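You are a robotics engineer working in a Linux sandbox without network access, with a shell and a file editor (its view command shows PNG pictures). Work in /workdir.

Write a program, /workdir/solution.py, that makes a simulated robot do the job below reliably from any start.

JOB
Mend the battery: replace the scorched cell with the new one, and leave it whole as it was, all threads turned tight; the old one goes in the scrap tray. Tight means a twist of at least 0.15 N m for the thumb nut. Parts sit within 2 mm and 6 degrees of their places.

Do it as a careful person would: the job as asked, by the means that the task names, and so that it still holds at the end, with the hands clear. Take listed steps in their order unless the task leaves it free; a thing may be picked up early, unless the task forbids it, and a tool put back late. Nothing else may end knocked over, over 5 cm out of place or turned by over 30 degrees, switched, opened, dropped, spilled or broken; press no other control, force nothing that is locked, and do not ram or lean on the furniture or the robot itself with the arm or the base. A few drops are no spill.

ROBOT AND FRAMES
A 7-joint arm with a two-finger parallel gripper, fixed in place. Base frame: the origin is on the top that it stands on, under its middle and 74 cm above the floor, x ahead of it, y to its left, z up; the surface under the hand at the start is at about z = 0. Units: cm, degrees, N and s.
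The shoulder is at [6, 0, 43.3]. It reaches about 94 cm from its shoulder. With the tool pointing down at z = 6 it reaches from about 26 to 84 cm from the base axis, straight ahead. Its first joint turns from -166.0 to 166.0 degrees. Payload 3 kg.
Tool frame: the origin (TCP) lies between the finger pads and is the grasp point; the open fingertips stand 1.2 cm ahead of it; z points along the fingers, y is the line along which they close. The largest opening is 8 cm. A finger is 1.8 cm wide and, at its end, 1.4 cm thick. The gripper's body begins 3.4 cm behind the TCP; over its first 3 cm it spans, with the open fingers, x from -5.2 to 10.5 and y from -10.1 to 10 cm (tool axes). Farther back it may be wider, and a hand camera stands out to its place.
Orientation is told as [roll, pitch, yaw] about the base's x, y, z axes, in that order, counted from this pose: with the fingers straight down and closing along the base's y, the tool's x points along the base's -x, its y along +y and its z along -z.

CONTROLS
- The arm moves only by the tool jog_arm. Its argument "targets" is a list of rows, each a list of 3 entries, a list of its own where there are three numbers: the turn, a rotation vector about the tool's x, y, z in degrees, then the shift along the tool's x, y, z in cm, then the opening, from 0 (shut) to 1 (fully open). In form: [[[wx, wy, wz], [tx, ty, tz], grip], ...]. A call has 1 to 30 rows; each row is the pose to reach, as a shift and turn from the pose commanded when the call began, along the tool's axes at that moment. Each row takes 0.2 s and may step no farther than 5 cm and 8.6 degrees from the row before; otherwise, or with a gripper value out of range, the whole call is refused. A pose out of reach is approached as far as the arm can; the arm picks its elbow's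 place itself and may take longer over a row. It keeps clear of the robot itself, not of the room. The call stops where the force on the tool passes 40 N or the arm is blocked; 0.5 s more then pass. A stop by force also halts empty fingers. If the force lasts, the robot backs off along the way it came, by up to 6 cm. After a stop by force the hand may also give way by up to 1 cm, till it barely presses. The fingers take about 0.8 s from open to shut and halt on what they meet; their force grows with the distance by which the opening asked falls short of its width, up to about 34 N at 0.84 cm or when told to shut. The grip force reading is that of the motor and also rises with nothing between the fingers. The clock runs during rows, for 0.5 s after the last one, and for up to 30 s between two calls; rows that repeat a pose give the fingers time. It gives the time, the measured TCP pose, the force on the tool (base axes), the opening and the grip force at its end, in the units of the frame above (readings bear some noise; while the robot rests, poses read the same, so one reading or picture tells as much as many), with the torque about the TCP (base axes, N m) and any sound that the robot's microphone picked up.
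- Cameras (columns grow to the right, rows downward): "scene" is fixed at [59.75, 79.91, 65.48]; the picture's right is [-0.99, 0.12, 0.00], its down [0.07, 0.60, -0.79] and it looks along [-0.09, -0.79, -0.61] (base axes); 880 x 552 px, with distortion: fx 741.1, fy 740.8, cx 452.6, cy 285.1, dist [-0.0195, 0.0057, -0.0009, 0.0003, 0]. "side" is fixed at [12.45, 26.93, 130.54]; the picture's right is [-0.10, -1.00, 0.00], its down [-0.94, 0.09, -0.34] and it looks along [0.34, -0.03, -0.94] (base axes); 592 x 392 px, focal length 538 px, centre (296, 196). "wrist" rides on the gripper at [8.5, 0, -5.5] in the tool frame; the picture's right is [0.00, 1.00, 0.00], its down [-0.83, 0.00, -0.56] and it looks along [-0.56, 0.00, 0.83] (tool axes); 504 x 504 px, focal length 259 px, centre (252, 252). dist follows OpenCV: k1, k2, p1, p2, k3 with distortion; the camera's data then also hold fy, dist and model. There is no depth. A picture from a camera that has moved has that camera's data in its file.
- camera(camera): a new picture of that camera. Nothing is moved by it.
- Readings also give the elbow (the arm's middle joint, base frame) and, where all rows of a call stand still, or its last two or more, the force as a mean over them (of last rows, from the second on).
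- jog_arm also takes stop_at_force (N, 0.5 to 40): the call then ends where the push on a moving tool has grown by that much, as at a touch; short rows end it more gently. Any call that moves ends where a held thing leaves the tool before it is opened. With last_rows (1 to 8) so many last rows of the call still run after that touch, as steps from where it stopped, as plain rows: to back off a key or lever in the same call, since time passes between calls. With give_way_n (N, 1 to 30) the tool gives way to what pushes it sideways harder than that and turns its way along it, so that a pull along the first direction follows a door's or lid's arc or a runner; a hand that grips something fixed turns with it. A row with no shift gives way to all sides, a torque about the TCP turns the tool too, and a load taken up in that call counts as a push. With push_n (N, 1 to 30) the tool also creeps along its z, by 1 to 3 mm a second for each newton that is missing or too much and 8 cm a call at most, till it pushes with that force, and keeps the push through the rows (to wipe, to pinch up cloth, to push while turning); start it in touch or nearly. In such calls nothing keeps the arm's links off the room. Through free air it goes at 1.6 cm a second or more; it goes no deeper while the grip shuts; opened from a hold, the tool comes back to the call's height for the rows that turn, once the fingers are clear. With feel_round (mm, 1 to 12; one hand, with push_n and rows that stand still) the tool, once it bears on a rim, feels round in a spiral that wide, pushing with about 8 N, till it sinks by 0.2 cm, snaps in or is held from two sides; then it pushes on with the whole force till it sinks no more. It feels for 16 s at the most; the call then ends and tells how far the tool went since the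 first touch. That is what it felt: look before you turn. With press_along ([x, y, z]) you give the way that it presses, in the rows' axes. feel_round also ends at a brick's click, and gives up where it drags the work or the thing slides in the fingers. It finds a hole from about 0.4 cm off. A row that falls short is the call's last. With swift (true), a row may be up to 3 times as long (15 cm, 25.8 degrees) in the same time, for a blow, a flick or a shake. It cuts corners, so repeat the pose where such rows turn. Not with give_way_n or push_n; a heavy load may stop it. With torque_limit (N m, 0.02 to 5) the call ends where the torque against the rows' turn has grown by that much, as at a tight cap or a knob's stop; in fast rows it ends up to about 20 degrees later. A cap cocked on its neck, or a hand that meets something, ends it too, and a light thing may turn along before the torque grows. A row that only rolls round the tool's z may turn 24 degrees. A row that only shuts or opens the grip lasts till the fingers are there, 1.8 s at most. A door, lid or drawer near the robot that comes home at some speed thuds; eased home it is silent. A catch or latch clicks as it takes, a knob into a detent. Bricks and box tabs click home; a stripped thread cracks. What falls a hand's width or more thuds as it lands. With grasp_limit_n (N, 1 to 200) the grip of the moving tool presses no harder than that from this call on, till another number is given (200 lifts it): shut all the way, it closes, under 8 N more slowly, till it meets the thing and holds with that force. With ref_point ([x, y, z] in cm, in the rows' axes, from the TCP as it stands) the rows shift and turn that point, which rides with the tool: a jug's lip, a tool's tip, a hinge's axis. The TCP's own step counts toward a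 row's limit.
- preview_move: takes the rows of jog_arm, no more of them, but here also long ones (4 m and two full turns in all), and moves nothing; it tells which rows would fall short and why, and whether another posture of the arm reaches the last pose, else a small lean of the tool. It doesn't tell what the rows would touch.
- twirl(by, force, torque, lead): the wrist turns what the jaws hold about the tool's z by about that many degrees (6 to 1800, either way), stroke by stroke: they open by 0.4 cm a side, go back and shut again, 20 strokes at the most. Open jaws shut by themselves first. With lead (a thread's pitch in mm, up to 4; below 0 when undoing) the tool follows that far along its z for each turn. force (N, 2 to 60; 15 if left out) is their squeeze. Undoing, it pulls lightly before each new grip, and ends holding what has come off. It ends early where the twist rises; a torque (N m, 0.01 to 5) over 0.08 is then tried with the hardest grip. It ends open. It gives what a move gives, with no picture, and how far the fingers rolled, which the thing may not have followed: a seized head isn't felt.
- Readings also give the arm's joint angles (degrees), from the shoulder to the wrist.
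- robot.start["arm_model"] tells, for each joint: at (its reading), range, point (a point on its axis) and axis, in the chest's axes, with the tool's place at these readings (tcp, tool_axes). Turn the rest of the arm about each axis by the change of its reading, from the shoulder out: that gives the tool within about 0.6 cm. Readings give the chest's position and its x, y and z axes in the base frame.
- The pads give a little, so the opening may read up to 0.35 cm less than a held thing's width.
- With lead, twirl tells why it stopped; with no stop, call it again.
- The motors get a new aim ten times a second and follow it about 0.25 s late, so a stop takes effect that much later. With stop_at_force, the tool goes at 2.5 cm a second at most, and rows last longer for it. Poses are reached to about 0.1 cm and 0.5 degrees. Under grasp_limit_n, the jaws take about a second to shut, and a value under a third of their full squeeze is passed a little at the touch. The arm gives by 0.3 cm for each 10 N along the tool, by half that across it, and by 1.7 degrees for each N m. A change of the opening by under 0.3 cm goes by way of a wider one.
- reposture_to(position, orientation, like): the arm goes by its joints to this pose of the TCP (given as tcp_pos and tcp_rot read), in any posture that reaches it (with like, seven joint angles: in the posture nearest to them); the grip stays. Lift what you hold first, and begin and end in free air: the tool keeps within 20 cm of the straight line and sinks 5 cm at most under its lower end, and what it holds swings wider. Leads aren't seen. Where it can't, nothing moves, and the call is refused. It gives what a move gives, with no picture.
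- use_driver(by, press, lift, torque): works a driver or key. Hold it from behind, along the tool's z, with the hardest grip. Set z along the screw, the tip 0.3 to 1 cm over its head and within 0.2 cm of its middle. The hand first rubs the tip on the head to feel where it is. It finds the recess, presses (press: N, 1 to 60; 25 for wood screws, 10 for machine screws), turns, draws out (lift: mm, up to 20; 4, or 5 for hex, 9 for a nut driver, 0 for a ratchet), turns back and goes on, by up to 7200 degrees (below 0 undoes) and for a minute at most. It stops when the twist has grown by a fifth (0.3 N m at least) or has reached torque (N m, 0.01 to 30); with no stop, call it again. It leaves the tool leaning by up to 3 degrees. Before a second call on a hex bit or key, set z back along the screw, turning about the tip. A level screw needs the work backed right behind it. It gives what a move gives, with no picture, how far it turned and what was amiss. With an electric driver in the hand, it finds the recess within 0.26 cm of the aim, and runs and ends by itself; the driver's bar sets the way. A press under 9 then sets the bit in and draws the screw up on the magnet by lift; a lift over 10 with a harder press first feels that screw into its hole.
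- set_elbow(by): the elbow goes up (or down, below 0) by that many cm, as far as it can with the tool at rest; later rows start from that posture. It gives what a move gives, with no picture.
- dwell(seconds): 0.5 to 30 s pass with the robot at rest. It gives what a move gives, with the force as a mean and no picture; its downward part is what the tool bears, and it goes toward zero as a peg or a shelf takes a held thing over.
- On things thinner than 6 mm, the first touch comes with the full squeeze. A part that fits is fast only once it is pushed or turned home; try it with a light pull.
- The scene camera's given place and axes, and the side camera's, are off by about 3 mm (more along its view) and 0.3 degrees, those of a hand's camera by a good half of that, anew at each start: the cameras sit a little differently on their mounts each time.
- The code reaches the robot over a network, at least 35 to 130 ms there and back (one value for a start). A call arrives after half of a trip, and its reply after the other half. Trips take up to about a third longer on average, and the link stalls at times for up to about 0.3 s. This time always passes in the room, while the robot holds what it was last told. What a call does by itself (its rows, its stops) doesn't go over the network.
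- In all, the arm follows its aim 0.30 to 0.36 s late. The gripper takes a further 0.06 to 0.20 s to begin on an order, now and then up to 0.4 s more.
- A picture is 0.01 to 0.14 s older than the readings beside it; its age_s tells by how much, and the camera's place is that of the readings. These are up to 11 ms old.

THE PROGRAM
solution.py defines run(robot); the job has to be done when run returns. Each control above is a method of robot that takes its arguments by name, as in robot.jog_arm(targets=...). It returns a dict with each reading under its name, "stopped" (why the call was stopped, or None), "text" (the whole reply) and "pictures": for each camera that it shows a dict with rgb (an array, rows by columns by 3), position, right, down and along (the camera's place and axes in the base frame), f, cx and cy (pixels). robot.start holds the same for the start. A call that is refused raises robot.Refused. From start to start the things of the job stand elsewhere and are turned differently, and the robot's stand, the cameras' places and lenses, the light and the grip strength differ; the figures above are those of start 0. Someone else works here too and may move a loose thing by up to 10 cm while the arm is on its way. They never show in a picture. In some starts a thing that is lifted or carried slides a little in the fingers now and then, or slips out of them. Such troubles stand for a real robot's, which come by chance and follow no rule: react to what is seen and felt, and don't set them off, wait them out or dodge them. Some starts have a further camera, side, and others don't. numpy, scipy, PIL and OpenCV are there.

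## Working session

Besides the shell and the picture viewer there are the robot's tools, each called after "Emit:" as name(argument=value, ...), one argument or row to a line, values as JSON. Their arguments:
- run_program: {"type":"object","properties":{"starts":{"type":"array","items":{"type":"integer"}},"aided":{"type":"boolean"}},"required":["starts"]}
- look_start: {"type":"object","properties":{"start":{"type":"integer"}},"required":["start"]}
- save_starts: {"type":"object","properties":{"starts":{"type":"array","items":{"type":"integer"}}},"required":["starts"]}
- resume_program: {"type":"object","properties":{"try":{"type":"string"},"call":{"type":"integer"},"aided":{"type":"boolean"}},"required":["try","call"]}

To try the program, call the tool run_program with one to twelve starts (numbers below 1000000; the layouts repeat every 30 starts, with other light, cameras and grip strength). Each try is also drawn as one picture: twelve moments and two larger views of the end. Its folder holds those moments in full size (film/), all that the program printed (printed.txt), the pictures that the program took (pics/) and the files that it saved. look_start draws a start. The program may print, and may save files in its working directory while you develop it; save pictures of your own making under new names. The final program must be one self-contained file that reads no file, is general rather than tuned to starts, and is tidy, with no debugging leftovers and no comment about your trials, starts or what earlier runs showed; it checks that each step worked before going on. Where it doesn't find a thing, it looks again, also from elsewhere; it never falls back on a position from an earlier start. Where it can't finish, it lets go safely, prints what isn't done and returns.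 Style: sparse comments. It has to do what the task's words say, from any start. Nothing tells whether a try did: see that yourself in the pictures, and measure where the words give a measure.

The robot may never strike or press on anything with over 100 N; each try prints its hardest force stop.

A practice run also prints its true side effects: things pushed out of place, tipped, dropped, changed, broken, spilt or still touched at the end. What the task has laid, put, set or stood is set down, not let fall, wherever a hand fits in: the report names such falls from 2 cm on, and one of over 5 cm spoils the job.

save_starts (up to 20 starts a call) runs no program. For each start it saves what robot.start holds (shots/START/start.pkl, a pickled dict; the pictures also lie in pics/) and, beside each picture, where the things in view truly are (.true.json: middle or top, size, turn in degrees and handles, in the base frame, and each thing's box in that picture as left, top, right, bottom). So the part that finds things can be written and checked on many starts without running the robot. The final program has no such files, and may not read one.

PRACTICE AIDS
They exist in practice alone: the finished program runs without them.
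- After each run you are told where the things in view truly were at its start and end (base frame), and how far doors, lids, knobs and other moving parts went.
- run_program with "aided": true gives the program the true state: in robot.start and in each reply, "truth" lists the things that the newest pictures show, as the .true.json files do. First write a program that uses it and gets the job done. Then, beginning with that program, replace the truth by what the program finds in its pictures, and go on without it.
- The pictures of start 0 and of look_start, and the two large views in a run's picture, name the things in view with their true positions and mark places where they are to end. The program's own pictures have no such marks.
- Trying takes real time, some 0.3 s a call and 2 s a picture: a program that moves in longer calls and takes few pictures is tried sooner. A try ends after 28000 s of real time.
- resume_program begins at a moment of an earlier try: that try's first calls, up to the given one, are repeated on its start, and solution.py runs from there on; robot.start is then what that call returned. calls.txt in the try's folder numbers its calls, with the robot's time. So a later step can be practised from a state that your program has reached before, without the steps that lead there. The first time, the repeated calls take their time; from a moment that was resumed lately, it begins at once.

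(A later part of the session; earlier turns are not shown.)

```bash
cd /workdir && ls && wc -l src/* && cat mk.sh && cat src/e_hand.py
```

```text
cases
col.py
dev.py
drops.py
ed.py
ev.sh
explib.py
held.py
hv.py
jn.py
lg.sh
lint.py
mk.sh
mkdrops.py
mkres.py
mv.py
o0.txt
o1.txt
p1.py
p2.py
p3.py
p4.py
p5.py
p6.py
p7.py
p8.py
pics
replay.py
runs
shots
snap.py
snaps
solution.py
src
src_v1
src_v2
src_v3
src_v4
start0
t1.py
t10.py
t11.py
t12.py
t13.py
t14.py
t2.py
t3.py
t4.py
t5.py
t6.py
t7.py
t8.py
t9.py
util.py
view
  197 src/a_geometry.py
  348 src/b_vision.py
  214 src/c_arm.py
  373 src/d_bench.py
  408 src/e_hand.py
  331 src/f_job.py
   94 src/z_dev.py
 1965 total
cd /workdir; cat src/[a-y]_*.py > solution.py; if [ "$1" != final ]; then cat src/z_dev.py >> solution.py; fi; if [ "$1" = drops ]; then cat drops.py >> solution.py; fi; python3 -c "import ast;ast.parse(open('/workdir/solution.py').read())"
# ---------------------------------------------------------------- picking and placing

Grip = namedtuple("Grip", "cost at across width depth toe")
Grasp = namedtuple("Grasp", "cost tool grip")
Stroke = namedtuple("Stroke", "opening path")

# Where to grip a part, in its own frame. `depth` is how far that point lies ahead of the TCP, and
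# `toe` how far the fingertips must stay above the part's lowest point.
BY_ENDS = Grip(60, (0, 0, 0), Z, 6.5, 0.35, 0.15)
GRIPS = {
    "nut": [Grip(0, (0, 0, 0.235), Y, 2.25, 0.485, 0.13)],
    "new cell": [Grip(5 * (2.6 - z), (0, 0, z), Y, 1.82, 0.35, 0.15) for z in (2.6, 1.3, 0, -1.3, -2.6)] + [BY_ENDS],
    "old cell": [Grip(cost, (0, 0, z), Y, 1.82, 0.35, 0.15) for cost, z in enumerate((2.6, 0, -2.6))] + [BY_ENDS],
    "plate": [Grip(0, (0, 0, 0.6), Y, 1.6, 0.82, 0.33), Grip(30, (0, 0, 0.6), X, 2.8, 0.82, 0.33),
              Grip(40, (0, 0, 1.2), X, 2.8, 0.55, 0.33)]
    + [Grip(50, (0, y, 0.52), Z, 1.3, 0.8, 0.15) for y in (-0.4, 0.4)]
    + [Grip(60 + abs(x), (x, 0, 0), Y, 2.4, 0.7, 0.55) for x in (0, -3, 3, -6, 6)],
    "cover": [Grip(3 * abs(x) + 8 * (2 - z), (x, 0, z), Y, 3.8, 0.3, 0.3)
              for x in (0, -2, 2, -4, 4, -6, 6) for z in (2, -2)]
    + [Grip(0, (x, y, 0), Z, 6.5, 0.3, 0.3) for x in (-6.9, 6.9) for y in (-1.3, 1.3)],
}
SPARE = 1.3
# Near the board the hand cannot lean far; set down so far short of upright, a part tips the rest of the way.
SHORT_OF_UPRIGHT = {"nut": (0, 25, 52), "plate": (0, 20, 50, 65)}
SINKING, BETWEEN_PADS = (0.02, 0.02, 0.6, 0.2, 0.3, 0.2), (0.3, 0.04, 0.3, 0.5, 6, 0.7)


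def first_of(options):
    return next((option for option in options if option is not None), None)


def on_rim(thing, grip):
    return thing.kind in ROUND and not grip.across[2]


def opening_for(thing, in_hand):
    """How wide the fingers open to let go of a part that is held like this."""
    grip = min(GRIPS[thing.kind], key=lambda g: norm(apply(in_hand, g.at)) - 9 * abs(in_hand[1, :3] @ g.across))
    return grip.width + SPARE


def elbow_room(part, thing):
    """How much room a part leaves the hand at another thing; the taller it is, the less."""
    return part.distance(thing.points()) - 1.2 * np.ptp(part.corners()[:, 2])


def turning_steps(thing):
    """The part's directions that could point up after one more move, on its way to standing upright."""
    up = thing.pose[2, :3]
    if thing.kind in ROUND:
        aside = up * (1, 1, 0) if abs(up[2]) < 0.98 else thing.pose[1, :3] * (1, 1, 0)
        halfway = [apply(pose(turn=turn * Z), aside / norm(aside)) for turn in range(0, 360, 30) if up[2] < -0.3]
    else:
        halfway = [X, -X] if thing.kind == "cover" and up[2] < 0.3 else []
    steps = [(Z, short) for short in SHORT_OF_UPRIGHT.get(thing.kind, (0,))]
    steps += [(way, 16 * (thing.kind == "nut")) for way in halfway]
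    return [apply(pose(turn=swing(way, up) * short / max(angle(way, up), 1)), way)
            for way, short in steps if 1.3 * short <= angle(way, up) < 125] + [up]


class Hand:
    def __init__(self, bench):
        self.bench, self.arm = bench, bench.arm
        self.as_seen = self.bias = np.eye(4)
        self.making_room_for = None

    # -- planning

    def grasps(self, thing, up):
        """Tool poses that grip the thing as it lies and could set it down with `up` on top, the plainest first."""
        bench, out = self.bench, []
        sky, bottom, points = thing.pose[2, :3], thing.bottom(), thing.points()
        spins = bearing(sky if abs(sky[2]) < 0.99 else bench.frame[:3, 0] @ thing.pose[:3, :3]) + np.arange(0, 360, 15)
        for grip, spin in [(g, spin) for g in GRIPS[thing.kind] for spin in (spins if on_rim(thing, g) else (0, 180))]:
            frame = pose(grip.at, swing(Y, grip.across)) @ pose(turn=spin * Z)
            hand, shut = hand_shape(grip.width + SPARE), hand_shape(grip.width + 0.3)[:6]
            for pitch in range(0, 360, 5 if thing.kind == "nut" else 10) if abs(frame[:3, 1] @ sky) < 0.6 else ():
                local = frame @ pose(turn=pitch * Y) @ DOWN @ pose(-grip.depth * Z)
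                now, later = angle(-local[:3, 2], sky), angle(-local[:3, 2], up)
                if now > 52 or later > 72:
                    continue
                tool = thing.pose @ local
                lift = max(0, bottom + grip.toe - Thing("hand", tool, hand[:6]).bottom())
                tool = moved(tool, lift * Z)
                fingers, body = (Thing("hand", tool, part) for part in (hand[:6] + shut, hand[6:]))
                if lift < 0.8 and fingers.distance(points) > 0.05 and body.distance(points) > 0.4:
                    cost = grip.cost + max(now, 0.8 * later) + abs(yaw_and_lean(tool)[0] - bench.yaw) / 20
                    out.append(Grasp(cost + 30 * abs(tool[2, 1]), tool, grip))
        return sorted(out, key=lambda grasp: grasp.cost)

    def choose_grasp(self, thing, up, usable):
        """The plainest grasp that the hand has room for, and whose pose of the part in the hand is usable."""
        bench, grasps = self.bench, self.grasps(thing, up)
        for margin in (0.7, 0.3, 0.12) if thing in bench.loose else (0.2,):
            for grasp in list(grasps):
                if bench.can_lower(grasp.tool, grasp.grip.width + SPARE, thing, margin):
                    if usable(inverse(grasp.tool) @ thing.pose):
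                        return grasp
                    grasps = [other for other in grasps if other is not grasp]
        return None

    def free_places(self, thing):
        """Poses on the board, the handiest first: near, in easy reach, and with little under the way there."""
        bench, out = self.bench, []
        turned = min(yaw_and_lean(self.arm.aim)[0] - bench.yaw, 90)
        clutter = cKDTree(np.vstack([t.points()[:, :2] for t in bench.others(thing)]))
        spine = apply(thing.pose, np.outer(np.linspace(-1, 1, 5), thing.solids[0].half * X))
        for x, y in itertools.product(np.arange(-28, 29, 2.0), np.arange(-13.5, 14, 1.5)):
            at = bench.spot(x, y, 0)
            reach, way = norm((at - SHOULDER)[:2]), (at - thing.at)[:2]
            if not 35 < reach < 75 or abs(x) < 11 and abs(y) < 7:
                continue
            below = clutter.query(spine[:, :2] + np.linspace(0, 1, 12)[:, None, None] * way, distance_upper_bound=2)[0]
            cost = norm(way) * (1 + size(thing) / 3 * np.mean(below.min(1) < 2))
            cost += 3 * max(0, 44 - reach, reach - 68) + max(0, abs(y) - 10)
            # The nuts go behind the pack and the cover to one side, which leaves the front to the plate.
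            in_front = y * bench.front > 0
            cost += 5 * (in_front == (thing.kind == "nut")) + 22 * (in_front and thing.kind != "plate" and abs(x) < 11)
            if thing is not bench.new_cell:
                cost += 1.5 * max(0, 14.25 - norm((at - bench.new_cell.at)[:2]))
            out += [(cost + abs(turn - turned) * (1 + size(thing)) / 90, x, y, turn) for turn in (0, 90, -90, 180)]
        return [bench.frame @ pose((x, y, 0), turn * Z) for _, x, y, turn in sorted(out)]

    @staticmethod
    def holding_at(place, in_hand, up=Z):
        """The tool pose that holds a part at a place with `up` on top, the hand turned as the place is."""
        tool = with_up(up) @ inverse(in_hand)
        return place @ pose(turn=-yaw_and_lean(tool)[0] * Z) @ tool

    def parking(self, thing, in_hand, up):
        """A tool pose that sets the part down on the bare board, or None."""
        bench, opening = self.bench, opening_for(thing, in_hand)
        level = self.holding_at(np.eye(4), in_hand, up)
        level = moved(level, (BOARD_TOP - thing.posed(level @ in_hand).bottom()) * Z)
        levels = [moved(level, z * Z) for z in np.arange(0, 1.35 if thing.kind == "nut" and up[2] < 0 else 0.15, 0.1)]
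        level = next((t for t in levels if bench.clears_ground(bench.frame @ t, opening)), None)
        if level is None:
            return None
        for room, place in itertools.product((2.5, 1.2) if up[2] > 0.8 else (8, 5, 2.5, 1.2), self.free_places(thing)):
            tool = place @ level
            load = thing.posed(tool @ in_hand)
            if (bench.on_board(load.corners(), 1.0).all() and bench.gap(load, [thing]) > room
                    and (not self.making_room_for or elbow_room(load, self.making_room_for) > 4)
                    and bench.can_lower(tool, opening, thing, min(0.6 * room, 1.5))
                    and (thing.kind != "plate" or up[2] > 0.2 or room < 2 or self.rolling(thing, load.pose))):
                return tool
        return None

    def stroke(self, thing, place, tool, opening, way, far, rise):
        """A rising push with the fingertips from behind a part at this place, or None if there is no room for it."""
        bench, lying = self.bench, thing.posed(place)
        while Thing("hand", tool, hand_shape(opening)[:6]).distance(lying.points()) < 0.4:
            tool = moved(tool, -0.1 * way)
        path = [moved(tool, by * way + up * rise * Z) for by, up in ((0, 0), (2.5, 0.65), (0.65 * far, 0.85), (far, 1))]
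        pushed = [thing.posed(moved(place, share * far * way)) for share in (0.25, 0.5, 0.75, 1)]
        room = min(0.5, bench.gap(lying, [thing]) - 0.1)
        if (all(bench.on_board(t.corners()).all() and bench.gap(t, [thing]) > room for t in pushed)
                and all(bench.can_lower(t, opening, thing, 0.2) for t in path)):
            return Stroke(opening, path)
        return None

    def rolling(self, plate, place):
        """A stroke against a long edge that rolls the overturned plate face up, or None."""
        across, low = np.cross(Z, place[:3, 0]), at_height(place, BOARD_TOP + 1.4)[:3, 3]
        return first_of(self.stroke(plate, place, tool_pose(low, bearing(way) + turn), 4.5, way, 7.5, 1.7)
                        for way in (across, -across) if way @ place[:3, 2] < 0.3 for turn in (0, 180))

    def pushing_out(self, thing):
        """A stroke that moves a part away from beside the pack, or None. An overhanging finger would wedge it."""
        bench, top = self.bench, thing.corners()[:, 2].max()
        along, out = (bench.frame[:3, :2] * np.sign(apply(inverse(bench.frame), thing.at)[:2])).T
        ways = [np.cos(aside) * out + np.sin(aside) * along for aside in np.radians((0, 30, -30, 60, 88))]
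        length = thing.pose[:3, thing.solids[0].half.argmax()]
        if abs(length[2]) < 0.1:
            ways.insert(3, length * np.copysign(1, length @ along))
        tools = [tool_pose(thing.at, bearing(out) + turn, lean * np.cross(Z, out)) @ pose(-1.2 * Z)
                 for turn, lean in ((180, 0), (0, 0), (180, 20), (0, 25), (0, 38))]
        starts = [(resting(Thing("hand", tool, hand_shape(0)[:6]), z), min(top - z - 0.2, 1))
                  for z in (BOARD_TOP + 0.2, JIG_TOP + 0.25) if z < top - 0.4 for tool in tools]
        return first_of(self.stroke(thing, thing.pose, tool, 0, way, far, rise)
                        for way in ways for far in (9, 5) for tool, rise in starts if tool[:3, 2] @ way > -0.05)

    # -- picking

    def reach_for(self, thing, up=Z, usable=lambda in_hand: True):
        """Looks at the thing again and brings the open fingers round it. Returns the grasp, if there is one."""
        arm, bench = self.arm, self.bench
        for looks_left in (3, 2, 1, 0):
            bench.find_lost()
            grasp = self.choose_grasp(thing, up, usable)
            if grasp is None:
                return None
            above = backed(grasp.tool, 3.5)
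            bench.travel(at_height(above, max(OVER_PACK, above[2, 3])))
            pictures = [bench.look()]
            if not (looks_left and bench.recheck(pictures + [bench.look("scene")])):
                break
        relative = inverse(thing.pose) @ grasp.tool
        arm.jaws(grasp.grip.width + SPARE)
        arm.move(above)
        pictures.append(bench.look())
        place, quality = refine(thing, pictures, bench.others(thing), FLAT, spans=(12, 7, 4, 2.5, 2))
        if thing not in bench.loose:
            place = place if norm(place[:3, 3] - thing.at) < 0.2 else thing.pose
        elif quality < least_quality(thing) or bench.evidence(thing, pictures[1:]).share(place) < 0.55:
            bench.lose(thing)
            raise Setback("it is not where it was")
        thing.pose, tool = place, place @ relative
        if thing.kind == "new cell" and tilt(thing) < 20 and bench.polarity * white_ring(thing, pictures) < -0.5:
            thing.pose = place @ pose(turn=180 * X)
            raise Setback("it stands on its head")
        arm.move(backed(tool, 2.8))
        if not any(arm.creep(backed(tool, 0.1), 4) for _ in range(2)):
            if arm.tool[2, 3] > tool[2, 3] + 0.3:
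                if thing in bench.loose:
                    bench.lose(thing)
                raise Setback("the hand met something on its way down")
            tool = at_height(tool, arm.tool[2, 3] + 0.05)
        arm.settle(tool)
        return grasp

    def pick(self, thing, up=Z, usable=lambda in_hand: True):
        """Grips the thing and lifts it clear; says whether there was a way to."""
        grasp = self.reach_for(thing, up, usable)
        if grasp is None:
            return False
        self.arm.jaws(0)
        self.take(thing, grasp.grip)
        self.lift()
        return True

    def take(self, thing, grip):
        """Notes how a thing that has just been gripped sits in the hand."""
        arm, bench = self.arm, self.bench
        if not -0.45 < arm.opening - grip.width < 0.2:
            arm.jaws(max(arm.opening, grip.width + SPARE))
            bench.lose(thing)
            raise Setback("the fingers did not close on it")
        arm.grip, arm.held_width, bench.held = 0.0, arm.opening, thing
        between = inverse(arm.tool) @ thing.pose @ pose(grip.at)
        if on_rim(thing, grip):
            squared = swing(between[:3, 2], between[:3, 2] * (1, 0, 1))
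        else:
            across = between[:3, :3] @ grip.across
            squared = swing(across, across * Y)
        bench.in_hand = moved(between, -between[1, 3] * Y, squared) @ inverse(pose(grip.at))
        thing.pose = arm.tool @ bench.in_hand
        place, quality = refine(thing, [bench.look()], bench.others(thing), BETWEEN_PADS, arm.tool[:3, :3])
        if quality < 0.6 or thing.kind == "old cell":
            place = thing.pose
        self.as_seen = inverse(arm.tool) @ place
        # One view judges a small round part's distance poorly, so for these only changes of the view count.
        if thing.kind not in ROUND or norm(place[:3, 3] - thing.at) > 0.45:
            bench.in_hand = self.as_seen
        self.bias = bench.in_hand @ inverse(self.as_seen)
        if thing not in bench.loose:
            bench.loose.append(thing)

    def check_load(self):
        """Looks whether the held thing has slid between the pads, and takes the plainest motion that explains it."""
        bench, tool = self.bench, self.arm.tool
        picture, others = bench.look(), bench.others(bench.held)
        seen, evidence = bench.held.posed(tool @ self.as_seen), bench.evidence(bench.held, [picture])
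        across = tool[:3, 1]
        level = np.cross(Z, across) / norm(across[:2])
        frame = np.column_stack([level, across, np.cross(level, across)])
        moves = [(0.4 * frame[:, 2], 0 * Z), (0.4 * level, 0 * Z), (0 * Z, 5 * across)]
        _, best = refine(seen, [picture], others, (0.004, 0.004, 0.004, 0.03, 0.03, 0.03), spans=(2, 2))
        for spread, ways in ((SINKING, 1), (BETWEEN_PADS, 3)):
            _, far = evidence.climb(seen.pose, moves[:ways])
            place, quality = max((refine(seen.posed(start), [picture], others, spread, frame, wide + (7, 4, 2.5, 2))
                                  for start, wide in ((seen.pose, ()), (seen.pose, (24, 16, 10)), (far, (16, 10)))),
                                 key=lambda fit: fit[1])
            if quality > max(best + 0.12, 0.58):
                self.as_seen = inverse(tool) @ place
                bench.in_hand = self.bias @ self.as_seen
            best = max(best, quality)
        bench.held.pose = tool @ bench.in_hand
        return picture

    def lift(self):
        """Draws the load straight up, gently, till it is off the ground and off the pack."""
        arm, bench = self.arm, self.bench
        load = bench.held.posed(arm.tool @ bench.in_hand)
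        height = 1.5
        while height < 12 and bench.gap(load.posed(moved(load.pose, height * Z))) < 0.9:
            height += 0.5
        top = moved(arm.aim, height * Z)
        if not any(arm.creep(top, force) for force in (6, 9, 12, 12)):
            raise Setback("it sticks")

    # -- placing

    def set_down(self, planner):
        """Carries the load to the tool pose that the planner gives, feels for the ground and lets go."""
        arm, bench = self.arm, self.bench
        tool, planned, heights = None, None, []
        for _ in range(10):
            changed = bench.recheck([self.check_load(), bench.look("scene")])
            if tool is None or changed or abs(apply(planned - bench.in_hand, skin(bench.held.kind))).max() > 0.4:
                planned, tool = bench.in_hand, planner(bench.in_hand)
                if tool is None:
                    raise Setback("there is no room to set it down")
                heights = [max(tool[2, 3] + 5, 13), tool[2, 3] + 2.5]
            if not heights:
                break
            bench.travel(at_height(tool, heights.pop(0)))
        else:
            raise Setback("things do not stay where they were")
        if arm.creep(moved(tool, 0.5 * Z), 3) or arm.creep(moved(tool, 0.5 * Z), 3):
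            leeway = Thing("hand", tool, hand_shape(0)[6:]).bottom() - BOARD_TOP - 0.3
            arm.creep(moved(tool, -min(1.0, leeway) * Z), 2.5, 0.12)
        if arm.tool[2, 3] > tool[2, 3] + 1.6:
            raise Setback("something is in the way")
        self.check_load()
        self.let_go()

    def let_go(self):
        arm = self.arm
        self.bench.held = None
        arm.jaws(arm.opening + (SPARE if arm.held_width else 0.4))
        self.rise()

    def rise(self):
        arm = self.arm
        arm.creep(backed(arm.aim, 2.5), 6)
        if arm.aim[2, 3] < OVER_PACK:
            arm.move(at_height(arm.aim, OVER_PACK))

    def park(self, up=Z):
        thing = self.bench.held
        self.set_down(lambda in_hand: self.parking(thing, in_hand, up))
        askew = swing(thing.pose[:3, :3] @ up, Z)
        thing.pose = resting(thing.posed(moved(thing.pose, turn=askew)))
        if max(norm(askew), angle(up, Z), norm(yaw_and_lean(self.arm.aim)[1])) > 7:
            self.bench.lose(thing)

    def shift(self, thing):
        """Moves a part to a free place, turning it as far toward upright as one grasp allows; says whether it could."""
        for up in turning_steps(thing):
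            if self.pick(thing, up, lambda in_hand: self.parking(thing, in_hand, up) is not None):
                self.park(up)
                return True
        return False

    def push(self, thing, stroke):
        """Makes the stroke, if there is one, and says so."""
        arm = self.arm
        if stroke is None:
            return False
        self.bench.travel(at_height(stroke.path[0], OVER_PACK))
        arm.jaws(stroke.opening)
        arm.move(moved(stroke.path[0], 3 * Z))
        self.bench.lose(thing)
        for tool in stroke.path:
            if not any(arm.creep(tool, 4, 0.3) for _ in range(2)):
                break
        self.rise()
        return True

    def make_room(self, thing):
        """Moves a loose part away from beside the thing; says whether it could."""
        room = {part: elbow_room(part, thing) for part in self.bench.loose if part is not thing and part.kind in GRIPS}
        self.making_room_for = thing
        try:
            return any(self.shift(part) for part in sorted(room, key=room.get) if room[part] < 3.5)
        finally:
            self.making_room_for = None

    def tidy(self, thing):
        """Brings a part a step nearer to standing upright and free; says whether it could."""
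        low = abs(thing.bottom() - BOARD_TOP) < 0.3 and thing.corners()[:, 2].max() < BOARD_TOP + 3.3
        return (low and thing.kind == "plate" and tilt(thing) > 80 and self.push(thing, self.rolling(thing, thing.pose))
                or self.shift(thing)
                or low and self.bench.jig.distance(thing.points()) < 8 and self.push(thing, self.pushing_out(thing))
                or self.make_room(thing))

    def recover(self):
        """Gets the hand free again after a setback."""
        arm, bench = self.arm, self.bench
        if bench.held and not arm.held_width:
            bench.held.pose = arm.tool @ bench.in_hand
            bench.lose(bench.held)
            bench.held = None
            arm.call("dwell", seconds=3)
        if bench.held:
            self.lift()
            self.check_load()
            rests = turning_steps(bench.held) + RESTS[bench.held.kind]
            self.park(next((up for up in rests if self.parking(bench.held, bench.in_hand, up) is not None), Z))
        else:
            self.rise()

    def give_up(self):
        """Lets go of any load safely and lifts the hand away."""
        arm = self.arm
        for _ in range(3):
            with suppress(Setback):
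                self.recover()
                break
        with suppress(Setback):
            if self.bench.held:
                arm.creep(at_height(arm.aim, 1.5), 3, 0.3)
                self.let_go()
        with suppress(Setback):
            arm.move(at_height(arm.aim, max(28, arm.aim[2, 3])))
```

```bash
cd /workdir && cat src/f_job.py
```

```text
# ---------------------------------------------------------------- the job

THREAD_MM, THREAD_LENGTH, TWIRL_N, TIGHTEN_NM = 0.8, 0.45, 30, 0.24
# Heights above its seat at which a part first comes between others, meets its studs or well, and counts as
# having gone in; how far aside it may be when it meets them, and the height of that mouth in its own frame.
Entry = namedtuple("Entry", "clear meets home leeway mouth")
ENTRIES = {"nut": Entry(0.9, 0.9, 0.7, 0.1, -0.7), "new cell": Entry(6.5, 2.0, 0.8, 0.1, -3.25),
           "plate": Entry(2.9, 2.9, 0.6, 0.14, 0), "cover": Entry(7.4, 1.15, 0.45, 0.14, 3.25)}
LYING = (0, 10, 22, 30, 37)
ANY_SLOPE = LYING + (90, 50)
OFFSETS = np.stack(np.meshgrid(*[np.arange(-0.6, 0.61, 0.03)] * 2), -1).reshape(-1, 2)


class Job:
    def __init__(self, robot):
        self.arm = Arm(robot)
        self.bench = Bench(self.arm)
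        self.hand = Hand(self.bench)
        self.plate = self.old_cell = None
        self.cells, self.seats = [], {}
        self.laid_down = False

    def seat(self, thing):
        return self.bench.holder.pose @ pose((self.seats.get(thing, 0), 0, SEAT[thing.kind]))

    def on_seat(self, thing, place):
        off = inverse(self.seat(thing)) @ place
        leeway = 0.75 if thing.kind == "nut" else 0.3
        return norm(off[:2, 3]) < 0.35 and abs(off[2, 3]) < leeway and angle(off[:3, 2], Z) < 7

    def note_seated(self, thing, place):
        self.bench.release(thing)
        thing.pose = at_height(self.seat(thing), place[2, 3]) if thing.kind == "nut" else self.seat(thing)

    def find_lost(self, thing):
        """Finds whatever has strayed; a part that fell back into its place no longer counts as loose."""
        bench, seat = self.bench, self.seat(thing)
        if thing in bench.lost and norm((thing.at - seat[:3, 3])[:2]) < 8:
            self.check_seat(thing, seat, max(map(headroom, bench.lost)))
        bench.find_lost()
        if thing in bench.loose and self.on_seat(thing, thing.pose):
            self.note_seated(thing, thing.pose)

    def check_seat(self, thing, expected, height=0):
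        """Looks from two sides whether a part sits in its place; if not, it will be looked for."""
        bench = self.bench
        over = at_height(expected, max(height, OVER_PACK + 1))[:3, 3]
        pictures = [bench.look_from(over, bench.yaw + turn) for turn in (90, 0)]
        place, quality = refine(thing.posed(expected), pictures, bench.others(thing), (0.15, 0.15, 0.3, 3, 3, 3))
        # Against the black holder, the charred cell shows by its edges alone.
        shown = quality > 0.58 if thing is self.old_cell else bench.evidence(thing, pictures).share(place) > 0.55
        if shown and quality > 0.45 and self.on_seat(thing, place):
            self.note_seated(thing, place)
        else:
            bench.lose(thing)

    def survey(self):
        bench = self.bench
        bench.survey()
        self.seats = dict(zip(bench.nuts, (-STUD_X, STUD_X)))
        self.plate = Thing("plate", bench.frame @ pose(SEAT["plate"] * Z))
        self.cells = [Thing("cell", bench.frame @ pose((i * WELL_PITCH, 0, SEAT["cell"]))) for i in range(-2, 3)]
        bench.things += [self.plate] + self.cells

    # -- taking apart

    def spin(self, nut, until, **options):
        """Twirls a nut on its stud till the robot reports the given end. Returns how far the fingers rolled."""
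        if self.hand.reach_for(nut) is None:
            raise Failure("the hand cannot get at a thumb nut")
        rolled = 0
        for _ in range(6):
            stopped = self.arm.call("twirl", force=TWIRL_N, **options)
            rolled += self.arm.state.get("fingers rolled", 0)
            if until in stopped:
                return rolled
        self.arm.jaws(GRIPS["nut"][0].width + SPARE)
        self.bench.lose(nut)
        raise Setback("a thumb nut does not follow its thread")

    def unscrew(self, nut):
        grip = GRIPS["nut"][0]
        self.spin(nut, "come off", by=-1800, lead=-THREAD_MM)
        nut.pose = at_height(nut.pose, self.arm.tool[2, 3] - grip.at[2] - grip.depth)
        self.hand.take(nut, grip)
        self.hand.lift()

    def remove(self, thing):
        """Takes a part off the pack and stands it on the board, upright and free."""
        bench, hand = self.bench, self.hand
        for _ in range(6):
            self.find_lost(thing)
            if thing.kind == "nut" and thing not in bench.loose:
                self.unscrew(thing)
                hand.park()
            elif bench.stands_free(thing) or not hand.tidy(thing):
                break
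        if thing not in bench.loose:
            raise Failure(f"the hand cannot get at the {thing.kind}")

    def find_scorched(self):
        """The scorched cell is the one whose sleeve is not green; the others alternate, which tells its way up."""
        bench = self.bench
        for x, side in itertools.product((0, 2), (bench.front, -bench.front)):
            picture = bench.look_from(bench.spot(x, 0, OVER_PACK), bench.yaw - 90 * side)
            sleeve = [(across, 0.8 * side, z) for across in (-0.3, 0, 0.3) for z in np.arange(0, 2.9, 0.2)]
            green = [sample(picture.mask("green"), picture.project(apply(cell.pose, sleeve))[None]).mean()
                     for cell in self.cells]
            first, second = np.argsort(green)[:2]
            if green[second] - green[first] > 0.25:
                break
        else:
            raise Failure("no cell looks scorched")
        self.old_cell = self.cells[first]
        self.old_cell.kind, self.old_cell.solids = "old cell", SHAPES["old cell"]
        self.seats[self.old_cell] = self.seats[bench.new_cell] = (first - 2) * WELL_PITCH
        votes = [white_ring(cell, [picture]) * (-1) ** abs(i - first)
                 for i, cell in enumerate(self.cells) if i != first]
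        bench.polarity = -1 if sum(votes) < -1 else 1

    def tray_place(self, in_hand, slopes=ANY_SLOPE):
        """A tool pose that lays the old cell in the tray as flat as the hand can, or None."""
        bench, cell = self.bench, self.old_cell
        if bench.tray in bench.lost:
            return None
        slant = np.degrees(np.arctan2(in_hand[0, 2], -in_hand[2, 2]))
        options, opening, shifts = [], opening_for(cell, in_hand) + 0.1, (0, -1.2, 1.2, -2.5, 2.5)
        for steep, side, turn, shift in itertools.product(slopes, (1, -1), range(0, 360, 30), shifts):
            lean = (side * steep - slant) % 180 - 90
            cost = (110 if steep == 50 else steep) + 0.5 * abs(lean)
            cost += 12 * abs(np.sin(np.radians(turn))) + 2 * abs(shift)
            if abs(lean) < 65:
                options.append((cost, lean, turn, shift))
        for _, lean, turn, shift in sorted(options):
            tool = pose(turn=turn * Z) @ DOWN @ pose(turn=-lean * Y)
            load = cell.posed(tool @ in_hand)
            tool = moved(tool, (shift - load.at[0], -load.at[1], TRAY_FLOOR - load.bottom()))
            inside = (abs(cell.posed(tool @ in_hand).corners()[:, :2]) < (4.9, 3.3)).all()
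            tool = at_height(bench.tray.pose, bench.tray.bottom() - BOARD_TOP) @ tool
            if (inside and bench.can_lower(tool, opening, cell, 0.1)
                    and bench.hand_fits(moved(tool, 0.5 * Z), opening, cell, 0.5)):
                return tool
        return None

    def pick_old_cell(self, slopes):
        cell = self.old_cell
        return self.hand.pick(cell, cell.pose[2, :3], lambda in_hand: self.tray_place(in_hand, slopes) is not None)

    def in_tray(self):
        return self.bench.in_tray(self.old_cell.at) and self.old_cell.bottom() < self.bench.tray.at[2] - 0.2

    def scrap(self):
        bench, hand, cell = self.bench, self.hand, self.old_cell
        for _ in range(6):
            self.find_lost(cell)
            if bench.recheck([bench.look(), bench.look("scene")]):
                self.find_lost(cell)
            done = self.laid_down and self.in_tray()
            if not done and (self.pick_old_cell(LYING) or self.pick_old_cell(ANY_SLOPE)):
                hand.set_down(self.tray_place)
                self.laid_down = True
                bench.lose(cell)
                self.arm.call("dwell", seconds=2)
            elif self.in_tray():
                bench.release(cell)
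                return
            elif not hand.tidy(cell):
                raise Failure("the hand cannot get at the old cell")
        raise Failure("the old cell does not stay in the tray")

    # -- putting together

    def find_studs(self):
        bench = self.bench
        pictures = [bench.look_from(bench.spot(x, 0, OVER_PACK), bench.yaw + turn)
                    for x, turn in ((0, -90), (0, 0), (9, 0))]
        place, quality = refine(bench.holder.posed(bench.frame), pictures, bench.others(bench.holder),
                                (0.06, 0.06, 0.001, 0.001, 0.001, 0.4), spans=(4, 2.5, 2))
        if quality > 0.5:
            bench.holder.pose = place

    def seating(self, thing, in_hand):
        seat = self.seat(thing)
        return self.hand.holding_at(seat, in_hand) if thing.kind in ROUND else seat @ inverse(in_hand)

    def can_seat(self, thing, in_hand):
        tool = self.seating(thing, in_hand)
        return (norm(yaw_and_lean(tool)[1]) < (3 if thing.kind == "nut" else 25) and in_hand[2, 3] > 0.4
                and self.bench.can_lower(tool, opening_for(thing, in_hand), thing, 0.1))

    def insert(self):
        """Lowers the held part onto its seat; where it meets a rim instead, tries again a little to the side."""
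        arm, bench, hand = self.arm, self.bench, self.hand
        thing = bench.held
        entry, seat = ENTRIES[thing.kind], self.seat(thing)
        rests = THREAD_LENGTH if thing.kind == "nut" else 0

        def tool_at(height, offset=(0, 0)):
            return moved(self.seating(thing, bench.in_hand), seat[:3, :3] @ (*offset, height))

        def mouth():
            return apply(inverse(seat) @ arm.tool @ bench.in_hand, entry.mouth * Z) - entry.mouth * Z

        hand.check_load()
        bench.travel(tool_at(entry.clear + 2.0))
        hand.check_load()
        if entry.clear > entry.meets:
            arm.settle(tool_at(entry.clear + 0.6))
            if not any(arm.creep(tool_at(entry.meets + 0.6), 3.5) for _ in range(2)):
                raise Setback("it does not go in")
        odds = 1 / (1 + ((OFFSETS / (0.13, 0.09)) ** 2).sum(1)) ** 1.5
        hover = entry.meets + 0.4
        for _ in range(14):
            if thing.kind != "new cell":
                hand.check_load()
            offset = OFFSETS[odds.argmax()]
            arm.settle(tool_at(hover, offset), apply(bench.in_hand, entry.mouth * Z))
            for height, force, step in ((entry.meets - 0.5, 4, 0.1), (0.4, 6, 0.3), (-0.8, 5, 0.12)):
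                target = tool_at(height, offset)
                if target[2, 3] < arm.aim[2, 3] and not arm.creep(target, force, step):
                    if mouth()[2] < rests + 0.15 or not arm.creep(target, force + 2, step):
                        break
            if thing.kind == "new cell" and abs(mouth()[2] - entry.meets) < 0.6:
                arm.follow([arm.aim] * 2, push_n=6, feel_round=4, press_along=(-arm.aim[2, :3]).tolist())
                arm.aim = arm.tool
            if mouth()[2] < entry.home:
                return
            odds *= 1 - 0.97 * np.exp(-(norm(OFFSETS - mouth()[:2], axis=1) / entry.leeway) ** 4)
            hover = max(entry.meets, mouth()[2]) + 0.4
            arm.creep(at_height(arm.aim, tool_at(hover + 0.1)[2, 3]), 10)
        raise Setback("it does not go in")

    def refit(self, thing):
        arm, bench, hand = self.arm, self.bench, self.hand
        for _ in range(10):
            self.find_lost(thing)
            if thing not in bench.loose:
                return
            if tilt(thing) < 45:
                self.find_studs()
            if not hand.pick(thing, Z, lambda in_hand: self.can_seat(thing, in_hand)):
                if not hand.tidy(thing):
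                    raise Failure(f"the hand cannot get at the {thing.kind}")
                continue
            self.insert()
            thing.pose = at_height(self.seat(thing), (arm.tool @ bench.in_hand)[2, 3])
            if thing.kind == "nut":
                bench.held = arm.held_width = None
                arm.call("twirl", by=360, force=TWIRL_N, lead=THREAD_MM)
            hand.let_go()
            self.check_seat(thing, thing.pose)
        raise Failure(f"the {thing.kind} does not stay in its place")

    def tighten(self, nut):
        rolled = self.spin(nut, "torque asked for", by=1800, lead=THREAD_MM, torque=TIGHTEN_NM)
        self.hand.let_go()
        self.check_seat(nut, self.seat(nut))
        self.find_lost(nut)
        return rolled

    def screw_on(self, nut):
        for _ in range(4):
            self.refit(nut)
            rolled = self.tighten(nut)
            if nut not in self.bench.loose and (rolled > 1200 or nut.at[2] < SEAT["nut"] + 0.25):
                return
            # A nut that goes tight while it is still high is cocked: start it anew.
            self.remove(nut)
        raise Failure("a thumb nut does not run down its thread")

    def leave(self):
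        bench = self.bench
        self.check_seat(bench.cover, bench.cover.pose)
        self.find_lost(bench.cover)
        bench.travel(tool_pose(within_reach(bench.spot(0, 0, 28)), bench.yaw))
        if bench.cover in bench.loose:
            raise Failure("the cover does not sit right")

    # -- the whole

    def steps(self):
        bench = self.bench
        return [
            ("find the battery, the new cell and the tray", self.survey),
            ("take off the first thumb nut", lambda: self.remove(bench.nuts[0])),
            ("take off the second thumb nut", lambda: self.remove(bench.nuts[1])),
            ("take off the cover", lambda: self.remove(bench.cover)),
            ("take off the contact plate", lambda: self.remove(self.plate)),
            ("find the scorched cell", self.find_scorched),
            ("put the scorched cell in the scrap tray", self.scrap),
            ("put in the new cell", lambda: self.refit(bench.new_cell)),
            ("put back the contact plate", lambda: self.refit(self.plate)),
            ("put back the cover", lambda: self.refit(bench.cover)),
            ("screw the first thumb nut tight", lambda: self.screw_on(bench.nuts[0])),
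            ("screw the second thumb nut tight", lambda: self.screw_on(bench.nuts[1])),
            ("check that the first thumb nut is still tight", lambda: self.tighten(bench.nuts[0])),
            ("check the cover and stand clear", self.leave),
        ]

    def persist(self, step):
        last = None
        for attempt in range(12):
            try:
                if attempt:
                    self.hand.recover()
                step()
                return
            except Setback as why:
                last = why
        raise Failure(str(last))

    def mend(self):
        """Does the job; returns the steps that are not done."""
        steps, undone = self.steps(), []
        for i, (name, step) in enumerate(steps):
            try:
                self.persist(step)
            except Failure as why:
                print(f"Could not {name}: {why}.")
                self.hand.give_up()
                # With the old cell out of its well, the pack can still be put together.
                if step != self.scrap or self.old_cell not in self.bench.loose:
                    return undone + [name for name, _ in steps[i:]]
                self.bench.release(self.old_cell)
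                undone.append(name)
        return undone


def run(robot):
    undone = Job(robot).mend()
    print("Not done: " + "; ".join(undone) + "." if undone else "The battery is mended.")
```

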